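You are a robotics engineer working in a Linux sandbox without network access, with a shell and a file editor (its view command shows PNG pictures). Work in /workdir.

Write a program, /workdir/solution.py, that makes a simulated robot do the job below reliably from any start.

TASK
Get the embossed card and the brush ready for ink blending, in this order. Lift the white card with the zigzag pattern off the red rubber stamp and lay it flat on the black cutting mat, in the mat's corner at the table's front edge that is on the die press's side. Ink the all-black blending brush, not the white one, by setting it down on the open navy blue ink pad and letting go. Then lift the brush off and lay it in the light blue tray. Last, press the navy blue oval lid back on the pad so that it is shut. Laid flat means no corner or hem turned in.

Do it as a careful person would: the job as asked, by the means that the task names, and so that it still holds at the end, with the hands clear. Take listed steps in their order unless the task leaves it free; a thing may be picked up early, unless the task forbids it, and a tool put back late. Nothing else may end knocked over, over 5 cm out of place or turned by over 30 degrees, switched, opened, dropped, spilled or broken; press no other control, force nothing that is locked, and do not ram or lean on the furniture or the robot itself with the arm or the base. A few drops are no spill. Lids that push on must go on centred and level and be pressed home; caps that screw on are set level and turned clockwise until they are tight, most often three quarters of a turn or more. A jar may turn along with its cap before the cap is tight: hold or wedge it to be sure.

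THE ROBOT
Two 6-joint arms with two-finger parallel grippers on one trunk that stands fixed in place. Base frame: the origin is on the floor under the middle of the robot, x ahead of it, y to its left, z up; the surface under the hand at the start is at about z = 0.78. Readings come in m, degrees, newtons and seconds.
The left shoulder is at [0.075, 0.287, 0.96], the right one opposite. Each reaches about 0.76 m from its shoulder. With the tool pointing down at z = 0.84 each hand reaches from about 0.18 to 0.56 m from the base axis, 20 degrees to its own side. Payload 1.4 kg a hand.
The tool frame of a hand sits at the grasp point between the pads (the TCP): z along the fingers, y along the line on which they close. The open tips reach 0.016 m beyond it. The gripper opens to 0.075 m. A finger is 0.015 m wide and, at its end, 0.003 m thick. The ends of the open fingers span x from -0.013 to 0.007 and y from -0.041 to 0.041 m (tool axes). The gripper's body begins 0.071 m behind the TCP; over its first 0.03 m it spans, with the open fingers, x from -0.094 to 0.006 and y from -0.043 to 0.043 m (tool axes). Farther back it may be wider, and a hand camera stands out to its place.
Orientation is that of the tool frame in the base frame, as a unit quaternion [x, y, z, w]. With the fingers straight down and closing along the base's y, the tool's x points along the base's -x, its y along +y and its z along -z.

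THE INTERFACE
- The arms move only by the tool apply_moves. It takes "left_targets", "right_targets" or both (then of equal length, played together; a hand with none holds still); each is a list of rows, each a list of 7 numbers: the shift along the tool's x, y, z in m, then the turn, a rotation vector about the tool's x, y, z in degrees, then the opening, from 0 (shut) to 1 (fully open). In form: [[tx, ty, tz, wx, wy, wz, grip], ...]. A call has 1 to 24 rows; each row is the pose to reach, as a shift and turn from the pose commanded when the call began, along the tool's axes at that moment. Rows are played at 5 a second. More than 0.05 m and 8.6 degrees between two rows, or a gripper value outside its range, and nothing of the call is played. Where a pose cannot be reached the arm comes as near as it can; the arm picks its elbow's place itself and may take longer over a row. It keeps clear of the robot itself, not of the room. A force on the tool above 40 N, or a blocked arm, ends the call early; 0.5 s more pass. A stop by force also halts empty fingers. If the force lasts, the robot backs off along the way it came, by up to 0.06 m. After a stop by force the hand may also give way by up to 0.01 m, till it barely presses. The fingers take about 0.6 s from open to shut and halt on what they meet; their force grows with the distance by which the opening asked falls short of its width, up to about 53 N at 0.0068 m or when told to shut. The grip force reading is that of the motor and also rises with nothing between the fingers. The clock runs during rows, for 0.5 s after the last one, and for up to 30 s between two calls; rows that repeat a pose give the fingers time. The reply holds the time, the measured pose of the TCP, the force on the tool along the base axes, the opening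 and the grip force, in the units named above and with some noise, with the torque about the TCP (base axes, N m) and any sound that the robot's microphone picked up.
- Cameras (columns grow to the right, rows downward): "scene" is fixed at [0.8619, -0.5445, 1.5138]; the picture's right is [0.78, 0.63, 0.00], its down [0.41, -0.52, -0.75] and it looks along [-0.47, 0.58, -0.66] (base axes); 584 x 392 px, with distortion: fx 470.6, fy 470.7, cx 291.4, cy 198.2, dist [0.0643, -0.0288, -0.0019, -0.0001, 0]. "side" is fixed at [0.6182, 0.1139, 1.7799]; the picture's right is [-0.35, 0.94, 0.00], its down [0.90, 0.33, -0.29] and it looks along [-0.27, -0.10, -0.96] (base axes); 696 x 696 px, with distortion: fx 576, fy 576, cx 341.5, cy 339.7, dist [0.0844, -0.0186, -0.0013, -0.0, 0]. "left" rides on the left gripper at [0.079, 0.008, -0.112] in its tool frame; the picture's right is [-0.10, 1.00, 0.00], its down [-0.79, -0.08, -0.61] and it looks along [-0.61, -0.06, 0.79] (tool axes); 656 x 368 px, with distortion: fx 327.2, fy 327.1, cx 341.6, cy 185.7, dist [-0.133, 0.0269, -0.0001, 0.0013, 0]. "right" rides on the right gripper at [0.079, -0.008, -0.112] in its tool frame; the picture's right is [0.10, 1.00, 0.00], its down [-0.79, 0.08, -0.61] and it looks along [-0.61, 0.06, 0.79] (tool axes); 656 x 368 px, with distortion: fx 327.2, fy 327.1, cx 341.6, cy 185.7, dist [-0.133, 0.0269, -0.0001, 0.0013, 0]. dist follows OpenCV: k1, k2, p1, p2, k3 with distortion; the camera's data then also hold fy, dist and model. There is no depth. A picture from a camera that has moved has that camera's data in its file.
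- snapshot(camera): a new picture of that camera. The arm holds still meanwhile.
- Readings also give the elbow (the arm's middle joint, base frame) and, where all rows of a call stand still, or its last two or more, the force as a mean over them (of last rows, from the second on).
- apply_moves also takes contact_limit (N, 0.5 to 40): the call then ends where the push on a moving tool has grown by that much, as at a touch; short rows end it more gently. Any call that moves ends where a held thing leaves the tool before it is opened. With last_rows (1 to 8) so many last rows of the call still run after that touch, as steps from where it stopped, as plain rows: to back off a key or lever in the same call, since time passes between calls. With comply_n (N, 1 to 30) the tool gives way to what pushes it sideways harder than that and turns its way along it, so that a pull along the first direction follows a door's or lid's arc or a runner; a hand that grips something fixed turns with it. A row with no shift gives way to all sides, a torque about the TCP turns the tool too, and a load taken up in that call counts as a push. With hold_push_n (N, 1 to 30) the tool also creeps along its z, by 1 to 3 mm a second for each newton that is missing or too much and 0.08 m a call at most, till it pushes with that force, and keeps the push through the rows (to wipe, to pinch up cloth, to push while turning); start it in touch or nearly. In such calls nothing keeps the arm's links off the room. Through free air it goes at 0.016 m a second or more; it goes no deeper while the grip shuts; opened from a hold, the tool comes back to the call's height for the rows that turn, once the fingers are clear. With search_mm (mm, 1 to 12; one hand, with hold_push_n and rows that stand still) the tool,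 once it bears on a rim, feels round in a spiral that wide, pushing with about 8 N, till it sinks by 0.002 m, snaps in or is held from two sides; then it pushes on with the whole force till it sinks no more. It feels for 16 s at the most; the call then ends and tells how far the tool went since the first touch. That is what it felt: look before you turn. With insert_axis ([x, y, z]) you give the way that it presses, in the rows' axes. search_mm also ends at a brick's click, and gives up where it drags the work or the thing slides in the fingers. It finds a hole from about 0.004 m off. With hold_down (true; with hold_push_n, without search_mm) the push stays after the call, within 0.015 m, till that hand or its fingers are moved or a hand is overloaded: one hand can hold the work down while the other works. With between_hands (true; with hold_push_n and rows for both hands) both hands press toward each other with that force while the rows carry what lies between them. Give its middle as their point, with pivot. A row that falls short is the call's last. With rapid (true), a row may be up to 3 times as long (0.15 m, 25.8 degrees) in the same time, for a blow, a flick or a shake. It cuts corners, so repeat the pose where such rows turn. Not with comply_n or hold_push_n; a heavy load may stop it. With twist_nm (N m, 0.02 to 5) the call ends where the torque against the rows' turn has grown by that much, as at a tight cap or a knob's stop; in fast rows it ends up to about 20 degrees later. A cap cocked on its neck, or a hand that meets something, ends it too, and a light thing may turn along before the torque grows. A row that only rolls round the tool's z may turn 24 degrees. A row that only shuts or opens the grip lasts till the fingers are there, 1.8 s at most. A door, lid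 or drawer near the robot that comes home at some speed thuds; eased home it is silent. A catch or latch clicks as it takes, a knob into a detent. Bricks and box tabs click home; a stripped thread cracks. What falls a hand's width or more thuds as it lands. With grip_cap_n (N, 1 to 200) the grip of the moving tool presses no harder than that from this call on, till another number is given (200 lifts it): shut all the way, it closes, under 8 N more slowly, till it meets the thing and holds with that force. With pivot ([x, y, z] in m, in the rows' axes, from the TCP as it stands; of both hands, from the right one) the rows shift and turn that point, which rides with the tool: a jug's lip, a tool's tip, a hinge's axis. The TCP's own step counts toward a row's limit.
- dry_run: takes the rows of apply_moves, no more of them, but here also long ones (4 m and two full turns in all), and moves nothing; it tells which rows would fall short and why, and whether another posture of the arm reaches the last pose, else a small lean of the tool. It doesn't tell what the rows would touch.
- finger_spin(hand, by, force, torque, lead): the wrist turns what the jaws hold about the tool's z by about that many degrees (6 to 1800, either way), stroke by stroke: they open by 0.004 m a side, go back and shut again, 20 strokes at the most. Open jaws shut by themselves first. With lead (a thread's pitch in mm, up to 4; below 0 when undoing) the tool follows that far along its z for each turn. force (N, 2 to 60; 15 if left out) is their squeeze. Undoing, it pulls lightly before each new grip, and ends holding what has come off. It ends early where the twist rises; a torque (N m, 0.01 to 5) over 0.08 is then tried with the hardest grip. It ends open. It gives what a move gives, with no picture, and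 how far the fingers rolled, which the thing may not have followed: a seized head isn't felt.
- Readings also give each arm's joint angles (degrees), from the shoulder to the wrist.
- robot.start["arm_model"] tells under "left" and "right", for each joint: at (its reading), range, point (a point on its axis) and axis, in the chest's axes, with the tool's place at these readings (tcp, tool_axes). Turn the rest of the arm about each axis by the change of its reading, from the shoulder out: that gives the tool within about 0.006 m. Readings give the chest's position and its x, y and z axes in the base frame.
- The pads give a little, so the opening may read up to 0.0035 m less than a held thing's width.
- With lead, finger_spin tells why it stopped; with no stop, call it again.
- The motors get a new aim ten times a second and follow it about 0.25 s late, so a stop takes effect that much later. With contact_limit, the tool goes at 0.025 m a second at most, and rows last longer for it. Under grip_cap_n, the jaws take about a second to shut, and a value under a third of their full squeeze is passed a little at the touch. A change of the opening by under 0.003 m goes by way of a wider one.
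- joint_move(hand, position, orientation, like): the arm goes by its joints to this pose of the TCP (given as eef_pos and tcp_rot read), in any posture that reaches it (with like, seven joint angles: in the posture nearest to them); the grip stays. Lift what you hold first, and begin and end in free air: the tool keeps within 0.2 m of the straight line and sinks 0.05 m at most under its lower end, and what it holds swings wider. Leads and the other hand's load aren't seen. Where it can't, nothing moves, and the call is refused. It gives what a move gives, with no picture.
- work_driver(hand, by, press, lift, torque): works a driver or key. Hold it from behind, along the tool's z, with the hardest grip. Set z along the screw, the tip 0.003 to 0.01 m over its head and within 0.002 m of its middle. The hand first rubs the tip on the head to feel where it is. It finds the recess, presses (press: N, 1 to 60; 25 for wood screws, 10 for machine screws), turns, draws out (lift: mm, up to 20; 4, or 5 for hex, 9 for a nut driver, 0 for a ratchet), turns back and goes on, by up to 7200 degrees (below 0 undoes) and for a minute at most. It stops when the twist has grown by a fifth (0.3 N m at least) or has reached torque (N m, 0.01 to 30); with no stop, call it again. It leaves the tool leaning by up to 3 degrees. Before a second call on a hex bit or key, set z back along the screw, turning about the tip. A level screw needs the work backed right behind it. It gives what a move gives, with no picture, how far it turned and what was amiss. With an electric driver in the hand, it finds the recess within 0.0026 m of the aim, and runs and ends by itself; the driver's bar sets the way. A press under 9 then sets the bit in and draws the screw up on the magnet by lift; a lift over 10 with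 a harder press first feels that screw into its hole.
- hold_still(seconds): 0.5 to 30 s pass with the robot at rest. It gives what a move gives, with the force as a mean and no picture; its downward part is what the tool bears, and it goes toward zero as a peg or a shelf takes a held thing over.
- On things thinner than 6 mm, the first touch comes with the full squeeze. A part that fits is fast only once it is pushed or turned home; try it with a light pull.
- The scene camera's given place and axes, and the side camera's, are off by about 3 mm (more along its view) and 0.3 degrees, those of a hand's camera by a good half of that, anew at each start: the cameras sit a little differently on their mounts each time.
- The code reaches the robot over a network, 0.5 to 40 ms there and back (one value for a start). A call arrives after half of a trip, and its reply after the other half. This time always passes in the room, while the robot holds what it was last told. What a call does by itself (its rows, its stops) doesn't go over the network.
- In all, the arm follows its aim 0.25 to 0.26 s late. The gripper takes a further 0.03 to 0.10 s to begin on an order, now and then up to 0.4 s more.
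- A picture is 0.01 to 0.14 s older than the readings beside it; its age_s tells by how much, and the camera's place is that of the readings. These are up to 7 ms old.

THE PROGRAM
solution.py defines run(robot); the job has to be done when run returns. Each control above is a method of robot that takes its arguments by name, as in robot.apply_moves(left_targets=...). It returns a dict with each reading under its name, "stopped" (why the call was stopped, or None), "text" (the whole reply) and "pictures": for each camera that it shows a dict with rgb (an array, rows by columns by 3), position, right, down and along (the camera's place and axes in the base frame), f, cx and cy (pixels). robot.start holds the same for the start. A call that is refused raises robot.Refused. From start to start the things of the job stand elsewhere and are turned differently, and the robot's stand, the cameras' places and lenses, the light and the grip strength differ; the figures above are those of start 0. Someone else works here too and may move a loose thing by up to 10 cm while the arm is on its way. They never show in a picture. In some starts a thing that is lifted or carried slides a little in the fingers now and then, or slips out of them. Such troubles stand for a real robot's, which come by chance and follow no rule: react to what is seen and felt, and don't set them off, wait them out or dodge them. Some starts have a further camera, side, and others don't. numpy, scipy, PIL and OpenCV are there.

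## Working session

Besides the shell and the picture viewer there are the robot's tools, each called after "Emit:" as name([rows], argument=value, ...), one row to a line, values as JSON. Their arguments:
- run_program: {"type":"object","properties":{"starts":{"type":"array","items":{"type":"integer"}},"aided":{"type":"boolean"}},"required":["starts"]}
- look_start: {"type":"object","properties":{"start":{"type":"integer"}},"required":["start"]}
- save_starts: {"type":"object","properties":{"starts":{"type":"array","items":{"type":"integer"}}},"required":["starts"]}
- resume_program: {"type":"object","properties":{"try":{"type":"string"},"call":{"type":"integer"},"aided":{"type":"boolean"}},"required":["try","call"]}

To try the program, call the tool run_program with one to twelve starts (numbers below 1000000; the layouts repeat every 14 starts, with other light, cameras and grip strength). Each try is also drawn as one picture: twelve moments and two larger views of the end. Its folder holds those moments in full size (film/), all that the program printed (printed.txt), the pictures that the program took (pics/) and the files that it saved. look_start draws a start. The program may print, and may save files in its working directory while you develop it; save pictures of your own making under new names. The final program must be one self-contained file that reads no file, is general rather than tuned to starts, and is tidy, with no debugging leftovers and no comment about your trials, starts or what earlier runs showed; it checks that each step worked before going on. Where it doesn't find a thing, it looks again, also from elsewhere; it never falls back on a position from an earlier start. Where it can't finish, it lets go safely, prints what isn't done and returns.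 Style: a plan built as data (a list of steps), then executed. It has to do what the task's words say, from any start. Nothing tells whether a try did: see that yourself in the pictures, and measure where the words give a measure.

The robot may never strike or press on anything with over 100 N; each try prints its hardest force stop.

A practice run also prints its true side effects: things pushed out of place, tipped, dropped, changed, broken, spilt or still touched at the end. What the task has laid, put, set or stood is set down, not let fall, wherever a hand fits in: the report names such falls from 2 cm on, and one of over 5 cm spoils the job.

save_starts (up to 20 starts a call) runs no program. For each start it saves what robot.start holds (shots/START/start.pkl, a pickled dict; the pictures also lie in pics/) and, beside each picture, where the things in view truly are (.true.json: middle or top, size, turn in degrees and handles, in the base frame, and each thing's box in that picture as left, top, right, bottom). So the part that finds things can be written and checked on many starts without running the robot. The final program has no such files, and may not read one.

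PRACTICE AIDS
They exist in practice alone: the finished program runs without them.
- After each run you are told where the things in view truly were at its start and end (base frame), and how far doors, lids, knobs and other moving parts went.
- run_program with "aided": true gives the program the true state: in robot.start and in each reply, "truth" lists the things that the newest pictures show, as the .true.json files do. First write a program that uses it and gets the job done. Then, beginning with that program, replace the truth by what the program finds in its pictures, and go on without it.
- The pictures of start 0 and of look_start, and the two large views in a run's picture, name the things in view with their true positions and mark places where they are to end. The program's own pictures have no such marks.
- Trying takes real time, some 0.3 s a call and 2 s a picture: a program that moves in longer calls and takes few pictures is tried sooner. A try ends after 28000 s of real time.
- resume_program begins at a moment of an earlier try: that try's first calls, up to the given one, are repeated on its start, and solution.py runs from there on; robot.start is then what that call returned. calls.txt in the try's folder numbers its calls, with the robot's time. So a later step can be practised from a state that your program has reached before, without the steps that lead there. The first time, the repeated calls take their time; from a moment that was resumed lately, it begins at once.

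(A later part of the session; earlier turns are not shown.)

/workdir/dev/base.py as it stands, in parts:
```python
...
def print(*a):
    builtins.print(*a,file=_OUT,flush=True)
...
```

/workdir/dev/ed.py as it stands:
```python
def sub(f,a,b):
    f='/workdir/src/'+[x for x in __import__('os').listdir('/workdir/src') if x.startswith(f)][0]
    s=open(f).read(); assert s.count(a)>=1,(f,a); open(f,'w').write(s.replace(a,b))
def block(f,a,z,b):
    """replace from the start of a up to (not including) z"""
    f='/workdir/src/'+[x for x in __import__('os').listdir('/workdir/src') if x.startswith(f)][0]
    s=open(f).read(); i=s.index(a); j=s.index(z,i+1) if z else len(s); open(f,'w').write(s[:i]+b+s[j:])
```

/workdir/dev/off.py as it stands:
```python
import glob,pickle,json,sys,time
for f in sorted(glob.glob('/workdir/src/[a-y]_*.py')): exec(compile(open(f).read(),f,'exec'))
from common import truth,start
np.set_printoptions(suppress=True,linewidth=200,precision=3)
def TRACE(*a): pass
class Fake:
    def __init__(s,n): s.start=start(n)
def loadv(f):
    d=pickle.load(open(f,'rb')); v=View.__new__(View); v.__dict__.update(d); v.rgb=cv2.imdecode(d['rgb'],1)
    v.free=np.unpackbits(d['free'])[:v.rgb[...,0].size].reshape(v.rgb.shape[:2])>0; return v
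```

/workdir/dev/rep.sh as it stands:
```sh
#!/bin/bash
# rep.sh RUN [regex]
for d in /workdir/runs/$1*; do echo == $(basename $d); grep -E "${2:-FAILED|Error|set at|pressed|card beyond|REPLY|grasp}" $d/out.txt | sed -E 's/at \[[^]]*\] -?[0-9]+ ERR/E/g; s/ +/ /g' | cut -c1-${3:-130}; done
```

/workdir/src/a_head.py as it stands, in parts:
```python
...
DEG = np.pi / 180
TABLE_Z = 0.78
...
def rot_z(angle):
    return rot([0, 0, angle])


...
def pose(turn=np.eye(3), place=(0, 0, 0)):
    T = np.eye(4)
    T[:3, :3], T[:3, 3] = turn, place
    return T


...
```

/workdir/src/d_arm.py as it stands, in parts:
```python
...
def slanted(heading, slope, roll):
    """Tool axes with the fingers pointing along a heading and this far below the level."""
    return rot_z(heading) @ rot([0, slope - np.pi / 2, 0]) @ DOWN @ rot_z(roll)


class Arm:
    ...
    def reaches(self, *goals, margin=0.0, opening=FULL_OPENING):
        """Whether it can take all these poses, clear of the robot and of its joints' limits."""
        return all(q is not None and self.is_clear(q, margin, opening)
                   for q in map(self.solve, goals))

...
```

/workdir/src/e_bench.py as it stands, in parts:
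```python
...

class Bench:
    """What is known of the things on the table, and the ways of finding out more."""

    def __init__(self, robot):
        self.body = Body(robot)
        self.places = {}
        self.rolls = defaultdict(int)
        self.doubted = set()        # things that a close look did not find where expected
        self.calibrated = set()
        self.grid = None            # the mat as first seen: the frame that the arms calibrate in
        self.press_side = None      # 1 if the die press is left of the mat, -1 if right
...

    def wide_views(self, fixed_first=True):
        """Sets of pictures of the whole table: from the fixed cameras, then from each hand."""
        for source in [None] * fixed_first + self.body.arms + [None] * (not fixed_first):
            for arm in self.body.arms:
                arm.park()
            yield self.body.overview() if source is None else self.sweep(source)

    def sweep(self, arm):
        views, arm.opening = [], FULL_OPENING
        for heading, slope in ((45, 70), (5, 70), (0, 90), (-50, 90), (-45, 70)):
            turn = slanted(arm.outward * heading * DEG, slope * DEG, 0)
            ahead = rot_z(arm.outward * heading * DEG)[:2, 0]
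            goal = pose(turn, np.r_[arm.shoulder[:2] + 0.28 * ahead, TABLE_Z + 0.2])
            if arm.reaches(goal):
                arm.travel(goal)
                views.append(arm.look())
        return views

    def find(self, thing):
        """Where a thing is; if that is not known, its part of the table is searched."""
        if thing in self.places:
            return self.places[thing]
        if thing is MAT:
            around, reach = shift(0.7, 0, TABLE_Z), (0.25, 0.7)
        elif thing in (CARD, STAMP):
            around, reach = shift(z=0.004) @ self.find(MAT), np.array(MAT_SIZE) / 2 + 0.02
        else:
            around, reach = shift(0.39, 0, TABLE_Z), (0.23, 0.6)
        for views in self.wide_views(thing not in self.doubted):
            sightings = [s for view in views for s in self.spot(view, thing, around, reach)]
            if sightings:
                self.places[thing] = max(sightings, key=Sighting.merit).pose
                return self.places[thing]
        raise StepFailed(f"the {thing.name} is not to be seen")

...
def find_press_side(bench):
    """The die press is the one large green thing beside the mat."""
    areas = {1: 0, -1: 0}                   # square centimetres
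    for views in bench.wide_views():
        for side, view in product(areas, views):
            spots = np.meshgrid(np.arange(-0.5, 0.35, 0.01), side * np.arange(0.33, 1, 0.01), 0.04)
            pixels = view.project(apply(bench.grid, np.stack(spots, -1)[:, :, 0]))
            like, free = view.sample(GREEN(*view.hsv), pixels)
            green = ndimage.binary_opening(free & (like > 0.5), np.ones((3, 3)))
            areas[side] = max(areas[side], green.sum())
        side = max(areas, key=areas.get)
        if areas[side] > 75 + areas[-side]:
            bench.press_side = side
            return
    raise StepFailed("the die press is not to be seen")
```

View /workdir/dev/t.png

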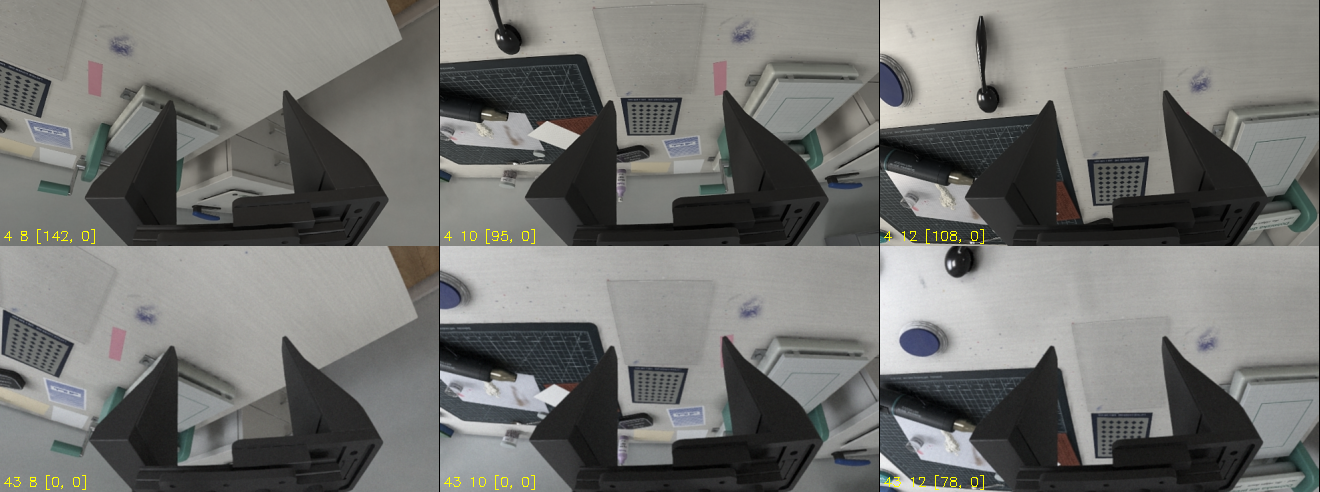

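```bash
cd /workdir/dev; cat > e13.py <<'E'
from ed import *
sub('e_','''

class Bench:''','''TABLE_SWEEP = [(45, 70), (5, 70), (0, 90), (-50, 90), (-45, 70)]     # (heading, slope) in degrees
FAR_SWEEP = [(60, 52), (30, 52), (-10, 52), (0, 80)]


class Bench:''')
sub('e_','def wide_views(self, fixed_first=True):','def wide_views(self, ways, fixed_first=True):')
sub('e_','self.sweep(source)','self.sweep(source, ways)')
sub('e_','def sweep(self, arm):','def sweep(self, arm, ways):')
sub('e_','for heading, slope in ((45, 70), (5, 70), (0, 90), (-50, 90), (-45, 70)):','for heading, slope in ways:')
sub('e_','self.wide_views(thing not in self.doubted)','self.wide_views(TABLE_SWEEP, thing not in self.doubted)')
sub('e_','bench.wide_views()','bench.wide_views(FAR_SWEEP)')
sub('e_','areas[side] > 75 + areas[-side]','areas[side] > 30 + 2 * areas[-side]')
E
python e13.py; sed -n 14,24p ../src/e_bench.py; cat > t44.py <<'E'
from off import *
b=Bench(Fake(0))
for arm in b.body.arms:
  for heading,slope in FAR_SWEEP+TABLE_SWEEP:
    turn = slanted(arm.outward * heading * DEG, slope * DEG, 0); ahead = rot_z(arm.outward * heading * DEG)[:2, 0]
    print(arm.reaches(pose(turn, np.r_[arm.shoulder[:2] + 0.28 * ahead, TABLE_Z + 0.2])),end=' ')
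E
python t44.py; echo; sed -n '/STEP press the lid/,$p' ../runs/029_start46/out.txt | sed -E 's/at \[[^]]*\] -?[0-9]+ ERR/E/g; s/ +/ /g' | cut -c1-125 | grep -v 'press 0.0[0-9]8\|look' | head -64; ./rep.sh 029 'pressed' 60 | paste - -
```

```text
GRID_VIEWS = [(85, 0), (80, -60), (65, 0), (80, 60), (55, 80), (55, -60), (52, 0), (42, 80)]
CLOSE_VIEWS = [(90, 90), (90, -45), (90, 0), (75, 95), (75, -95), (60, 95), (60, -95), (45, 95),
               (45, -95), (33, 95), (33, -95)]
TABLE_SWEEP = [(45, 70), (5, 70), (0, 90), (-50, 90), (-45, 70)]     # (heading, slope) in degrees
FAR_SWEEP = [(60, 52), (30, 52), (-10, 52), (0, 80)]


class Bench:
    """What is known of the things on the table, and the ways of finding out more."""

True True True True True True True True True True True True True True True True True True 
[196] STEP press the lid on the ink pad 253.2
[196] grasp right 0.3 6.0 True [ 0. 0. -1.] -1.0
[198] fit ink pad 0 0.95 1.0 E [-0.5 6.6 0.5] -1.1 tilt 0/0
[200] fit lid 0 0.96 1.0 E [0.2 8.4 3.2] -0.7 tilt 0/0
[203] settle 0 [ 0.2602 -0.0916 0.8222] [ 0.4 0.5 -0. ] [0. 0. 0.] [-0.8, -0.1, 1.4]
[204] fit lid 0 0.91 1.0 E [-0.2 8.1 3.1] -1.0 tilt 0/0
[207] settle 2 [ 0.2598 -0.0919 0.8151] [ 0.4 -0.5 0.5] [2.7 2.9 2.5] [-3.4, -4.0, 0.6]
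[208] settle 0 [ 0.2598 -0.0919 0.8081] [0.9 0.1 0.6] [0. 0. 0.] [-0.4, 0.3, 1.7]
[212] settle 3 [ 0.2598 -0.0919 0.8021] [0.3 0.9 1.3] [1.7 1.1 2.6] [0.6, 0.4, -0.8]
[213] width 0.0672
[214] settle 0 [ 0.2598 -0.0919 0.8141] [-1.4 -0.3 -1. ] [-1.1 0. -1. ] [-1.3, -2.6, -1.3]
[215] settle 0 [ 0.2598 -0.0919 0.835 ] [-0.5 1.3 -0.2] [0. 0. 0.] [1.3, -0.8, -2.5]
[218] in hand 0.96 E [-0.6 5.4 1.9] -0.8 tilt 1/2 change [-3.6 -0.4 -1.5 0.1 -1.1 -0.5]
[218] fit ink pad 0 0.96 0.86 E [0.2 6.3 2. ] -1.3 tilt 0/0
[221] settle 0 [ 0.3803 -0.0584 0.8185] [0.9 0.4 0.3] [0. 0. 0.] [0.0, 0.5, 1.7]
[222] in hand 0.95 E [-0.8 6.9 3.2] -0.2 tilt 0/1 change [ 0.3 -0. -0.4 0. 0.5 -0.1]
[222] fit ink pad 0 0.0 0.0 E [0.2 6.3 0. ] -1.3 tilt 0/0
[226] settle 3 [ 0.3804 -0.0584 0.812 ] [0.4 0.2 0.1] [2.5 1.7 4.1] [-3.8, -3.4, 0.8]
[228] settle 1 [ 0.3804 -0.0584 0.807 ] [-0.3 -1.4 -0.3] [ 0.3 -2.6 -0.7] [2.8, 1.2, 3.9]
[236] settle 7 [ 0.3804 -0.0584 0.812 ] [-2. -1.3 -1.5] [ 4.9 -1.9 -5.9] [0.2, 0.5, 0.9]
[238] settle 1 [ 0.3804 -0.0584 0.807 ] [-1.3 -1. -2. ] [-1.7 -1.4 -4.3] [4.4, 1.6, 3.8]
[246] settle 7 [ 0.3804 -0.0584 0.812 ] [ 0.7 0.2 -0.5] [ 1.3 -1.3 0.1] [-2.1, -1.6, -2.4]
[248] settle 1 [ 0.3804 -0.0584 0.807 ] [-0.6 -0.7 -1.9] [-0.7 -0.8 -4. ] [0.1, 0.0, 4.5]
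[249] set E [-0.8 6.3 1. ] -0.3 tilt 0/1 E [1.2 7.3 2. ] 0.7 tilt 0/0
[251] press 0.013 [-0.2, -1.0, 10.2] [ 0.3809 -0.0572 0.8075]
[253] press 0.023 [3.0, 1.4, 14.4] [ 0.381 -0.0572 0.8069]
[255] press 0.033 [0.5, 0.5, 17.7] [ 0.3811 -0.057 0.8059]
[259] settle 0 [ 0.3781 -0.0588 0.812 ] [1.1 0.2 1.2] [0.7 0.1 1.2] [1.4, 1.2, -2.1]
[260] settle 0 [ 0.3785 -0.0589 0.835 ] [ 0.7 -0.3 1.3] [ 0.6 -0.4 1.3] [-0.2, -0.6, -2.4]
[263] fit lid 0 0.93 1.0 E [-0.3 6.6 1.2] -1.0 tilt 0/2
[269] settle 2 [ 0.3837 -0.0604 0.8232] [-0.4 -0.3 1. ] [1.8 2. 2.4] [-4.1, -2.9, 1.0]
[271] press 0.013 [-0.5, -0.3, 4.0] [ 0.3844 -0.0597 0.819 ]
[273] press 0.023 [3.9, 3.4, 9.1] [ 0.3846 -0.0597 0.8179]
[275] press 0.033 [1.6, 1.4, 12.4] [ 0.3844 -0.0593 0.8171]
[277] press 0.043 [2.3, 1.4, 17.4] [ 0.3845 -0.0593 0.8162]
[279] press 0.053 [0.9, 0.9, 21.0] [ 0.3849 -0.0588 0.815 ]
[281] press 0.063 [0.5, -0.6, 23.7] [ 0.3852 -0.0587 0.8141]
[284] pressed E [-0.3 6.6 2.2] 0.0 tilt 0/7 E [2.2 9.3 2. ] -0.3 tilt 0/0
[284] FAILED the lid did not snap home
[287] STEP press the lid on the ink pad 357.2
[287] grasp right 0.3 6.0 True [ 0. 0. -1.] -1.0
[289] fit lid 0 0.93 1.0 E [0.3 6.7 0.2] -2.5 tilt 0/7
[292] settle 0 [ 0.3843 -0.0603 0.8272] [ 0.2 -0.8 -0.1] [0. 0. 0.] [1.6, 1.8, 1.4]
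[293] fit lid 0 0.9 1.0 E [-0.7 7.2 -0.1] -3.1 tilt 0/7
[297] settle 3 [ 0.3833 -0.0598 0.8199] [-0.3 -0.4 -0.2] [3.1 1.9 3.3] [-4.2, -2.3, -0.5]
[298] settle 0 [ 0.3833 -0.0598 0.8129] [1.3 0.6 0.8] [0. 0. 0.] [-1.1, 0.4, 1.2]
[302] settle 3 [ 0.3833 -0.0598 0.8069] [ 0.1 -0.3 -0.1] [3.6 1.9 3.2] [-4.5, -2.7, 0.2]
[303] width 0.0676
[304] settle 0 [ 0.3833 -0.0598 0.8189] [2.7 1.4 3.2] [1.8 0.9 3.2] [2.2, 1.4, -2.1]
[305] settle 0 [ 0.3833 -0.0598 0.835 ] [0.9 0.4 1.5] [0. 0. 0.] [3.4, 1.8, -2.1]
[308] in hand 0.84 E [0.2 5.7 1.4] -3.2 tilt 3/8 change [-0.1 -0.5 -2.2 0.2 2.4 1.1]
[308] fit ink pad 0 0.0 0.76 E [ 29.2 84.3 -25. ] -2.3 tilt 0/1
[311] in hand 0.96 E [0.8 5.9 2.5] -3.9 tilt 0/6 change [ 0. -0. -0.1 0.2 -0. -0.2]
[311] fit ink pad 0 0.0 0.89 E [-21.8 -65.7 -28. ] -3.3 tilt 0/3
[314] in hand 0.92 E [0.7 6.8 2.7] -3.1 tilt 1/7 change [ 0.1 -0. -0.1 0.2 0.2 -0.1]
[314] fit ink pad 0 0.0 0.0 E [ 6.2 8.3 -20. ] -3.3 tilt 0/2
[320] settle 2 [ 0.3833 -0.0598 0.8069] [1.1 0. 0.7] [ 2. -0.1 2. ] [-2.9, -1.8, 1.1]
[322] settle 0 [ 0.3824 -0.0602 0.8176] [0.6 0.2 0.3] [0. 0. 0.] [5.8, 4.1, -1.6]
[323] settle 0 [ 0.3825 -0.0601 0.8406] [1.8 1. 2.1] [1.2 0.7 2.1] [0.3, 0.4, -4.1]
[327] fit lid 0 0.83 1.0 E [-0.5 7.9 1.5] -2.0 tilt 0/7
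[333] settle 2 [ 0.3825 -0.0591 0.8225] [0.8 0.4 1.3] [3.5 0.7 2.6] [-4.9, -2.2, -0.3]
[335] press 0.013 [-3.4, -0.8, 4.6] [ 0.3818 -0.0593 0.8183]
[337] press 0.023 [-2.7, -2.1, 8.6] [ 0.3821 -0.0596 0.8174]
[339] press 0.033 [3.9, 2.3, 13.0] [ 0.3823 -0.0593 0.8164]
== 029_start41	[235] pressed E [-1.1 5.4 1.2] 0.5 tilt 0/0 E [-2.3 6. 0.2] 
== 029_start42	[240] pressed E [-2. -0. 3.7] -0.1 tilt 0/0 E [-3.4 -0.7 4.3
== 029_start43	== 029_start44
[223] pressed E [-1.4 -0.1 1.1] 0.3 tilt 0/0 E [-2.5 1.4 1.4	== 029_start45
[236] pressed E [ 0.5 -3.1 2. ] 0.1 tilt 0/0 E [-0.6 -4.9 0.	== 029_start46
[284] pressed E [-0.3 6.6 2.2] 0.0 tilt 0/7 E [2.2 9.3 2. ] 	== 029_start47
[241] pressed E [-0.4 0.8 1.3] 0.6 tilt 0/0 E [-1.6 1.9 0.6]	== 029_start50
[210] pressed E [-0.9 -4.1 0.9] 0.7 tilt 0/0 E [-2.8 -6.4 -1	== 029_start52
[205] pressed E [-1. -4.1 2.5] 0.9 tilt 0/0 E [-2. -5.1 -2.2	== 029_start54
[228] pressed E [-4.1 -3.1 1.7] 0.1 tilt 0/0 E [-5.8 -3.6 2.	
```

```bash
cd /workdir/dev; sed -n '/\[339\]/,$p' ../runs/029_start46/out.txt | sed -E 's/at \[[^]]*\] -?[0-9]+ ERR/E/g; s/ +/ /g' | cut -c1-125; grep -n heard ../runs/029_start46/out.txt; cat > lidh.py <<'E'
import sys,glob,pickle,os,numpy as np
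for f in sorted(glob.glob(f'/workdir/runs/{sys.argv[1]}/v*.pkl')):
    if int(os.path.basename(f)[1:4])<int(sys.argv[2]): continue
    t=pickle.load(open(f,'rb'))['truth']; l,p=t['ink pad lid'],t['ink pad']
    print(os.path.basename(f)[:-4],l['centre'],l['yaw'],l['tilt'],l['foot_top_z'],'|',p['centre'],p['yaw'],p['tilt'])
E
python lidh.py 029_start46 215; python vs.py 029_start46 2 600 222 249 263 284 308 327
```

```text
[339] press 0.033 [3.9, 2.3, 13.0] [ 0.3823 -0.0593 0.8164]
[340] press 0.038 [0.0, 0.8, 14.4] [ 0.3819 -0.0596 0.8159]
[341] press 0.043 [-0.6, 0.6, 16.2] [ 0.3819 -0.0596 0.8155]
[342] press 0.048 [-0.1, 1.4, 19.3] [ 0.3822 -0.0592 0.8148]
[343] press 0.053 [0.8, 2.2, 21.7] [ 0.3822 -0.0592 0.8144]
[344] press 0.058 [-0.7, -0.7, 22.0] [ 0.3822 -0.0593 0.814 ]
[345] press 0.063 [-1.4, 0.4, 23.6] [ 0.3822 -0.0593 0.8137]
[346] press 0.068 [-1.3, 0.2, 26.7] [ 0.3822 -0.0594 0.813 ]
[347] press 0.073 [-1.5, -1.1, 28.2] [ 0.3822 -0.0594 0.8125]
[348] press 0.078 [-4.0, -0.9, 29.6] [ 0.3824 -0.0592 0.8122]
[349] press 0.083 [-3.6, -2.6, 31.5] [ 0.3817 -0.0596 0.8096]
[350] press 0.088 [-2.8, -2.7, 33.0] [ 0.3813 -0.0599 0.8077]
[352] STEP see that the card still lies in the corner 436.8
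[357] look left [0.5397 0.1563 0.898 ]
[357] fit card 0 0.97 0.9 E [-2.3 3.4 2.9] 0.4 z [0.783 0.783 0.783 0.783]
[357] mat 0.9122807017543859 E [-1.1 4.3 1.1] 0.3 tilt 0/0
[357] card beyond 0.0031151382377927056
v218_right [0.368, -0.153, 0.823] 168.0 2 [0.815, 0.831] | [0.383, -0.066, 0.787] -16.0 0
v222_right [0.383, -0.067, 0.804] 163.0 1 [0.797, 0.812] | [0.383, -0.066, 0.787] -16.0 0
v249_right [0.384, -0.066, 0.795] 163.0 1 [0.789, 0.802] | [0.382, -0.067, 0.787] -18.0 0
v263_right [0.384, -0.067, 0.795] 164.0 2 [0.787, 0.803] | [0.381, -0.068, 0.787] -17.0 0
v284_right [0.384, -0.067, 0.794] 163.0 7 [0.782, 0.806] | [0.381, -0.069, 0.787] -17.0 0
v289_right [0.384, -0.067, 0.794] 163.0 7 [0.782, 0.806] | [0.381, -0.069, 0.787] -17.0 0
v293_right [0.384, -0.067, 0.794] 163.0 7 [0.782, 0.806] | [0.381, -0.069, 0.787] -17.0 0
v308_right [0.358, -0.141, 0.819] 165.0 8 [0.806, 0.832] | [0.354, -0.144, 0.812] -15.0 1
v311_right [0.407, 0.009, 0.822] 167.0 6 [0.812, 0.831] | [0.405, 0.006, 0.815] -14.0 3
v314_right [0.38, -0.065, 0.814] 166.0 7 [0.804, 0.824] | [0.377, -0.068, 0.807] -14.0 2
v327_right [0.383, -0.067, 0.794] 162.0 7 [0.782, 0.806] | [0.379, -0.069, 0.787] -18.0 0
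v357_left [0.383, -0.067, 0.794] 159.0 5 [0.783, 0.805] | [0.379, -0.069, 0.787] -18.0 0
```

View /workdir/dev/t.png

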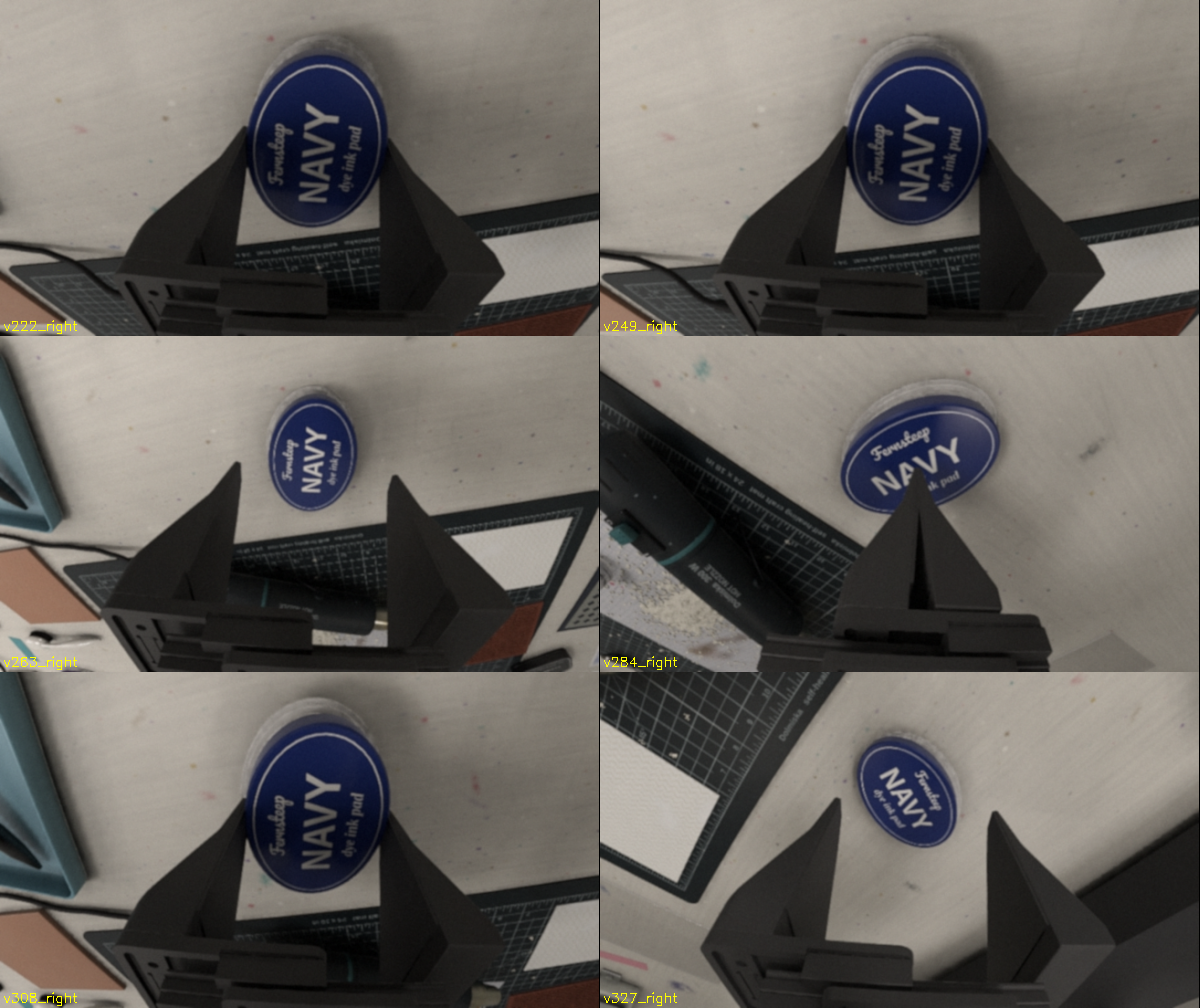

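```bash
cd /workdir; ls; wc -l src/*; cat src/g_carry.py
```

```text
__pycache__
build.sh
dev
final.sh
pics
runs
shots
solution.py
src
src_022
src_027
src_028
start0
  111 src/a_head.py
  156 src/b_view.py
  256 src/c_things.py
  403 src/d_arm.py
  204 src/e_bench.py
  217 src/f_card.py
  344 src/g_carry.py
   56 src/h_plan.py
   62 src/z_dbg.py
 1809 total
# ---------------------------------------------------------------------------- the brush and the lid

CARRY_Z = TABLE_Z + 0.036       # of a carried thing's foot: over the tray's rim, yet no long fall
HOVER = 0.035                   # of the open hand, over the pose in which it grasps


def aloft(T):
    return flat(*T[:2, 3], CARRY_Z, yaw_of(T))


@dataclass
class Handling:
    """How a thing is held: from above, the fingers closing across its length."""
    thing: Thing
    point: tuple        # the point of it that comes between the fingers
    depth: float        # how far the fingertips reach beyond that point
    opening: float
    widths: tuple       # what the gripper may read when it holds the thing
    squeeze: float
    leans: range        # the directions, in degrees from its length, in which the hand may lean
    within: float       # how exactly it is set down
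    push: float         # how hard it is pushed down before it is let go

    def holds(self, arm):
        return self.widths[0] < arm.reading("width") < self.widths[1]

    def low_parts(self, tool, height):
        """The points of the hand, behind its fingers, that are lower over the table than this."""
        hand = hand_points(self.opening)
        bulk = apply(tool, hand[hand[:, 2] < -0.04])
        return bulk[bulk[:, 2] < TABLE_Z + height]

    def is_possible(self, arm, T, grasp, margin=0.0):
        """Whether the arm can hold the thing in this pose and over it, well off the table."""
        goals = aloft(T) @ grasp, T @ grasp, shift(z=HOVER) @ T @ grasp
        return (not self.low_parts(T @ grasp, 0.029 if margin else 0.026).size
                and arm.reaches(*goals, margin=margin, opening=self.opening))

    def grasps(self):
        """Tool poses in the thing's frame, each with a cost."""
        leans = [(0, 0)] + list(product((10, 20, 30), self.leans))
        for (lean, way), flip in product(leans, (0, 1)):
            turn = rot(rot_z(way * DEG)[:, 1] * lean * DEG) @ rot_z(flip * np.pi) @ DOWN
            yield lean / 10 + 0.3 * (1 - flip), pose(turn, self.point) @ shift(z=self.depth - TIP)


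BY_THE_NECK = Handling(BRUSH, point=BRUSH_NECK, depth=0.009, opening=0.036,
                       widths=(0.003, 0.008), squeeze=200, leans=range(0, 360, 45),
                       within=0.002, push=0)
BY_THE_BELLY = replace(BY_THE_NECK, point=(-0.018, 0, 0.009), depth=0.007, opening=0.03,
                       widths=(0.009, 0.0153))
BY_THE_TAIL = replace(BY_THE_BELLY, point=(-0.048, 0, 0.009))
BY_THE_RIM = Handling(LID, point=(0, 0, 0.007), depth=0.004, opening=FULL_OPENING,
                      widths=(0.06, 0.072), squeeze=25, leans=range(0, 360, 180),
                      within=0.0006, push=19)


def brush_handling(bench):
    """By the neck, unless the brush has fallen over or the tray's wall is in the fingers' way."""
    in_tray = inverse(bench.find(TRAY)) @ bench.find(BRUSH)

    def room(handling):
        return min(0.025, abs((np.abs(apply(in_tray, handling.point)[:2]) - TRAY_INSIDE / 2).max()))

    return max([BY_THE_NECK] * (not bench.rolls[BRUSH]) + [BY_THE_BELLY, BY_THE_TAIL], key=room)


def brush_on_pad(bench):
    """Poses, with costs, that put the bristles on the felt's middle, the handle along the pad."""
    targets = []
    for askew, end in product((0, 15, -15, 30, -30, 50, -50, 75, -75), (0, 180)):
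        felt = bench.find(PAD) @ flat(0, 0, FELT_HEIGHT, (askew + end) * DEG)
        T = felt @ shift(0.004) @ ON_ITS_HEEL
        targets.append((abs(askew) / 12 + 200 * bench.crowding(BRUSH.placed(T), (LID, TRAY)), T))
    return targets


def brush_in_tray(bench):
    return [(cost, bench.find(TRAY) @ flat(0, 0, TRAY_FLOOR, (sign * askew + end) * DEG))
            for askew, cost in ((27, 0), (15, 1), (37, 1.5), (4, 2))
            for sign in (1, -1) for end in (0, 180)]


def lid_on_pad(bench):
    return [(0, bench.find(PAD) @ flat(0, 0, LID_SEAT, end)) for end in (0, np.pi)]


def choose_grasp(bench, handling, targets):
    """The arm, grasp and target that make the easiest transfer, with room to spare if possible."""
    source = bench.places[handling.thing]

    def stretch(arm, target):
        return 10 * max(0, arm.distance(source[:3, 3]) - 0.45, arm.distance(target[:3, 3]) - 0.45)

    def is_roomy(grasp, target):
        low = [handling.low_parts(T @ grasp, 0.048) for T in (source, target)]
        return not bench.crowding(low, (TRAY,))

    for margin, needs_room in ((6 * DEG, True), (DEG, True), (DEG, False)):
        options = [(cost + extra + stretch(arm, T), arm, grasp, T)
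                   for arm in bench.body.arms for cost, grasp in handling.grasps()
                   if handling.is_possible(arm, source, grasp, margin) for extra, T in targets]
        for _, arm, grasp, target in sorted(options, key=itemgetter(0)):
            if needs_room and not is_roomy(grasp, target):
                continue
            if handling.is_possible(arm, target, grasp, margin):
                TRACE('grasp', arm.side, round(_, 2), margin / DEG, needs_room, grasp[:3, 2].round(2), grasp[0, 0].round(1))
                return arm, grasp, target
    bench.forget(handling.thing)
    raise NoGrasp(f"no arm can take the {handling.thing.name} to its place")


def pick_up(bench, arm, handling, grasp):
    thing, roll = handling.thing, bench.rolls[handling.thing]

    def check_grasp():
        has_rolled = abs(wrap(bench.rolls[thing] - roll, 360)) > 60
        is_walled = handling is BY_THE_NECK and brush_handling(bench) is not handling
        if has_rolled or is_walled or not handling.is_possible(arm, bench.places[thing], grasp):
            raise StepFailed(f"the {thing.name} needs another grasp than was planned")

    bench.inspect(arm, thing, (bench.places[thing] @ grasp)[:3, :3])
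    check_grasp()
    arm.opening = handling.opening
    arm.travel(shift(z=HOVER) @ bench.places[thing] @ grasp)
    arm.settle(shift(z=0.02) @ bench.places[thing] @ grasp, 0.0015, tries=3)
    off = bench.measure(arm.look(), thing)
    if off is None or off > 0.012:
        raise StepFailed(f"the {thing.name} is not under the hand")
    check_grasp()
    goal = bench.places[thing] @ grasp
    arm.settle(shift(z=0.013) @ goal, 0.001, tries=5)
    arm.settle(shift(z=0.006) @ goal, 0.0015, tries=2)
    held_up = -arm.settle(goal, 0.001, tries=4)[2]
    if thing is LID and held_up > 0.005:
        raise NoGrasp("the fingers do not get down beside the lid")
    if thing is BRUSH and held_up > 0.002:
        arm.settle(shift(z=held_up - 0.001) @ goal, tries=1)
    arm.grip(0, grip_cap_n=handling.squeeze)
    TRACE('width', arm.reading('width'))
    if not handling.holds(arm):
        arm.release(handling.opening)
        raise StepFailed(f"the fingers missed the {thing.name}")
    arm.taken_at = goal, handling.opening
    arm.settle(shift(z=0.012) @ goal, tries=1)
    arm.settle(aloft(bench.places[thing]) @ grasp, 0.003, tries=2)


def carry(bench, arm, grasp, goal):
    """Take the held thing low to a pose, keeping off the mat and turning as the wrist can."""
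    start = arm.tool() @ inverse(grasp)
    halfway = arm.chain((arm.joints() + arm.aim(goal @ grasp)) / 2)[0] @ inverse(grasp)
    local = inverse(bench.places[MAT]) @ flat(*(start + goal)[:2, 3] / 2, CARRY_Z, yaw_of(halfway))
    if apart(start, goal) > 0.15:
        local[0, 3] = min(local[0, 3], -MAT_SIZE[0] / 2 - 0.11)
    halfway = bench.places[MAT] @ local @ grasp
    if arm.reaches(halfway):
        arm.move(halfway, goal @ grasp, pace=0.015)
    else:
        arm.swing(goal @ grasp, pace=0.015)


def look_past(bench, arm, handling, grasp):
    """A picture with the held thing masked out, and the grasp as it is now: things slide."""
    if not handling.holds(arm):
        raise StepFailed(f"the {handling.thing.name} has slipped out")
    view, tool, held = arm.look(), arm.tool(), shape(handling.thing, bench.rolls[handling.thing])
    T, matched, *_ = fit([view], held, tool @ inverse(grasp), (24, 12, 6, 4), IN_HAND)
    if handling.thing is LID:
        T, matched, *_ = fit([view], LID_RING, T, (7, 4), IN_HAND)
    TRACE('in hand', round(matched, 2), ERR(handling.thing, T), 'change', (difference(inverse(tool) @ T, inverse(grasp)) * [1000, 1000, 1000, 57, 57, 57]).round(1))
    view.hide(held.placed(T), margin=5)
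    return view, inverse(T) @ tool if matched > 0.8 else grasp


def sight_target(bench, arm, handling, grasp, base, targets, target):
    """Look past the held thing at where it is to go, and follow if that has been moved."""
    for _ in range(5):
        lookouts = [aloft(target) @ shift(y=aside) for aside in (0.08, -0.08)]
        lookouts.sort(key=lambda T: (max(0.015, bench.crowding(handling.thing.placed(T))),
                                     apart(T, arm.tool())))
        off = None
        for lookout in lookouts + [aloft(target)]:
            if off is None and arm.reaches(lookout @ grasp):
                carry(bench, arm, grasp, lookout)
                view, grasp = look_past(bench, arm, handling, grasp)
                off = bench.measure(view, base)
        if off is None:
            raise TargetUnseen(f"the {base.name} is not to be seen past the hand")
        ranked = sorted(((cost + 10 * abs(wrap(yaw_of(T) - yaw_of(target))), T)
                         for cost, T in targets(bench)), key=itemgetter(0))
        target = next((T for _, T in ranked if handling.is_possible(arm, T, grasp)), None)
        if target is None:
            raise StepFailed(f"the {base.name} is out of reach with this grasp")
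        if off < 0.012:
            carry(bench, arm, grasp, aloft(target))
            arm.settle(shift(z=0.011) @ target @ grasp, 2 * handling.within, tries=4)
            view, grasp = look_past(bench, arm, handling, grasp)
            known = bench.places[base]
            if (bench.measure(view, base) or 0) < 0.012:
                bench.places[base] = known
                return grasp, target
            arm.move(aloft(target) @ grasp)
    raise StepFailed(f"the {base.name} does not stay put")


def lower(arm, goal, within):
    """Come straight down on a pose, and do it over if friction leads the hand astray."""
    for _ in range(3):
        arm.settle(shift(z=0.005) @ goal, within)
        if np.hypot(*arm.settle(goal, 2 * within, tries=2)[:2]) < 2 * within:
            return


def push_home(arm, most):
    """Push straight down, harder and harder, up to a force or till a little after a snap."""
    start = arm.command
    for depth in np.arange(0.008, 0.11, 0.005):     # the soft joints turn depth into force
        arm.play(arm.line_to(shift(z=-depth) @ start, 0.003))
        TRACE('press', round(depth, 3), arm.reading('contact_force'), arm.tool()[:3, 3].round(4))
        if arm.reading("contact_force")[2] > (16 if arm.body.heard_snap else most):
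            break
    arm.play(arm.line_to(shift(z=-0.004) @ start, 0.008))


def transfer(bench, handling, base, targets):
    """Pick a thing up, set it on a base and let go. Gives the arm and a picture of the result."""
    thing = handling.thing
    bench.find(thing)
    arm, grasp, target = choose_grasp(bench, handling, targets(bench))
    if apart(bench.places[thing], target) > 0.06:
        bench.inspect(arm, base, (target @ grasp)[:3, :3])
    pick_up(bench, arm, handling, grasp)
    try:
        grasp, target = sight_target(bench, arm, handling, grasp, base, targets, target)
        lower(arm, target @ grasp, handling.within)
    except StepFailed:
        if not handling.holds(arm):
            bench.places[thing] = bench.resting(thing, arm.tool() @ inverse(grasp))
        raise
    TRACE('set', ERR(thing, target, arm), ERR(base, bench.places[base]))
    bench.places[thing], arm.taken_at = target, (target @ grasp, handling.opening)
    if handling.push:
        push_home(arm, handling.push)
    arm.release(handling.opening)
    view = bench.inspect(arm, thing, (target @ grasp)[:3, :3])
    view.hide(bench.solids(thing), margin=3)
    return arm, view


def roll_brush_back(bench):
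    """Lay a fallen brush in a free place, rolled toward upright as far as the hand can lean.

    Too near the robot the hand cannot lean; then the brush is only laid farther out.
    """
    roll, places = bench.rolls[BRUSH], bench.free_places(BRUSH, (PAD, LID, TRAY))
    by = 43 if roll == 180 else 58 * np.sign(roll)      # onto the next side that it can rest on
    turn = rolled(roll - by) @ inverse(rolled(roll))
    targets = [(cost, T @ turn) for cost, T in places]
    targets += [(100 * (1 - T[0, 3]), T) for _, T in places]
    arm, grasp, target = choose_grasp(bench, BY_THE_BELLY, targets)
    pick_up(bench, arm, BY_THE_BELLY, grasp)
    carry(bench, arm, grasp, aloft(target))
    arm.move(shift(z=0.02) @ target @ grasp, pace=0.015)
    lower(arm, target @ grasp, BY_THE_BELLY.within)
    bench.places[BRUSH] = max(target, target @ inverse(turn), key=lambda T: T[2, 2])
    bench.rolls[BRUSH] = 0
    arm.release(BY_THE_BELLY.opening)
    bench.inspect(arm, BRUSH, (bench.places[BRUSH] @ grasp)[:3, :3])


def ink_brush(bench):
    bench.find(BRUSH)
    for _ in range(4):
        if bench.rolls[BRUSH]:
            roll_brush_back(bench)
    if bench.rolls[BRUSH]:
        raise StepFailed("the brush does not come to stand on its bristles")
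    _, view = transfer(bench, brush_handling(bench), PAD, brush_on_pad)
    seen = bench.measure(view, PAD) is not None
    heel = apply(inverse(bench.places[PAD]) @ bench.places[BRUSH], [BRUSH_HEEL, 0, 0])
    TRACE('heel', heel)
    if not seen or bench.rolls[BRUSH] or np.hypot(*heel[:2]) > 0.016:
        raise StepFailed("the bristles are not on the middle of the felt")


def put_brush_away(bench):
    _, view = transfer(bench, brush_handling(bench), TRAY, brush_in_tray)
    seen = bench.measure(view, TRAY) is not None
    points = apply(inverse(bench.places[TRAY]), np.vstack(bench.solids(BRUSH)))
    TRACE('tray room', (TRAY_INSIDE / 2 - np.abs(points[:, :2])).min())
    if not seen or (np.abs(points[:, :2]) > TRAY_INSIDE / 2 + 0.002).any():
        raise StepFailed("the brush does not lie inside the tray")


def press_lid(bench, arm, most):
    """Push on the lid's middle with the shut fingers."""
    middle = apply(bench.places[LID], [0, 0, LID_HEIGHT])
    tops = [pose(slanted(arm.heading(middle), slope * DEG, 0), middle) @ shift(z=-TIP)
            for slope in (90, 80, 70, 60)]
    top = next((T for T in tops if arm.reaches(T, shift(z=0.03) @ T)), tops[-1])
    arm.grip(0)
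    arm.travel(shift(z=0.03) @ top)
    arm.settle(shift(z=0.005) @ top, 0.001, tries=4)
    push_home(arm, most)
    arm.move(shift(z=0.03) @ top)


def draw_lid_out(bench):
    """Slide the lid away from what leaves the open hand no room: the stand, the pad or the tray."""
    arm = bench.body.nearest(bench.find(LID))
    bench.inspect(arm, LID)
    goals = [T for _, T in bench.free_places(LID, (PAD, TRAY)) if T[0, 3] > STAND_FRONT + 0.11]
    if not any(slide(bench, arm, LID, goal) for goal in goals[:8]):
        raise StepFailed("the lid is out of reach")


def shut_pad(bench):
    def lid_offset():
        return apart(bench.find(LID), bench.find(PAD))

    bench.body.heard_snap = False
    was_on = lid_offset() < 0.015
    try:
        arm, _ = transfer(bench, BY_THE_RIM, PAD, lid_on_pad)
    except NoGrasp:
        if not was_on:
            draw_lid_out(bench)
        raise
    except TargetUnseen:
        if not was_on:
            raise
        arm = next(arm for arm in bench.body.arms if arm.taken_at)
        arm.recover()       # the pad has come up with the lid, so that holds already
        bench.inspect(arm, LID)
        press_lid(bench, arm, 32)
        return
    if not bench.body.heard_snap and lid_offset() < 0.008:
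        press_lid(bench, arm, 23)
    TRACE('pressed', ERR(LID, bench.places[LID], arm), ERR(PAD, bench.places[PAD]))
    if not bench.body.heard_snap:
        raise StepFailed("the lid did not snap home")
```

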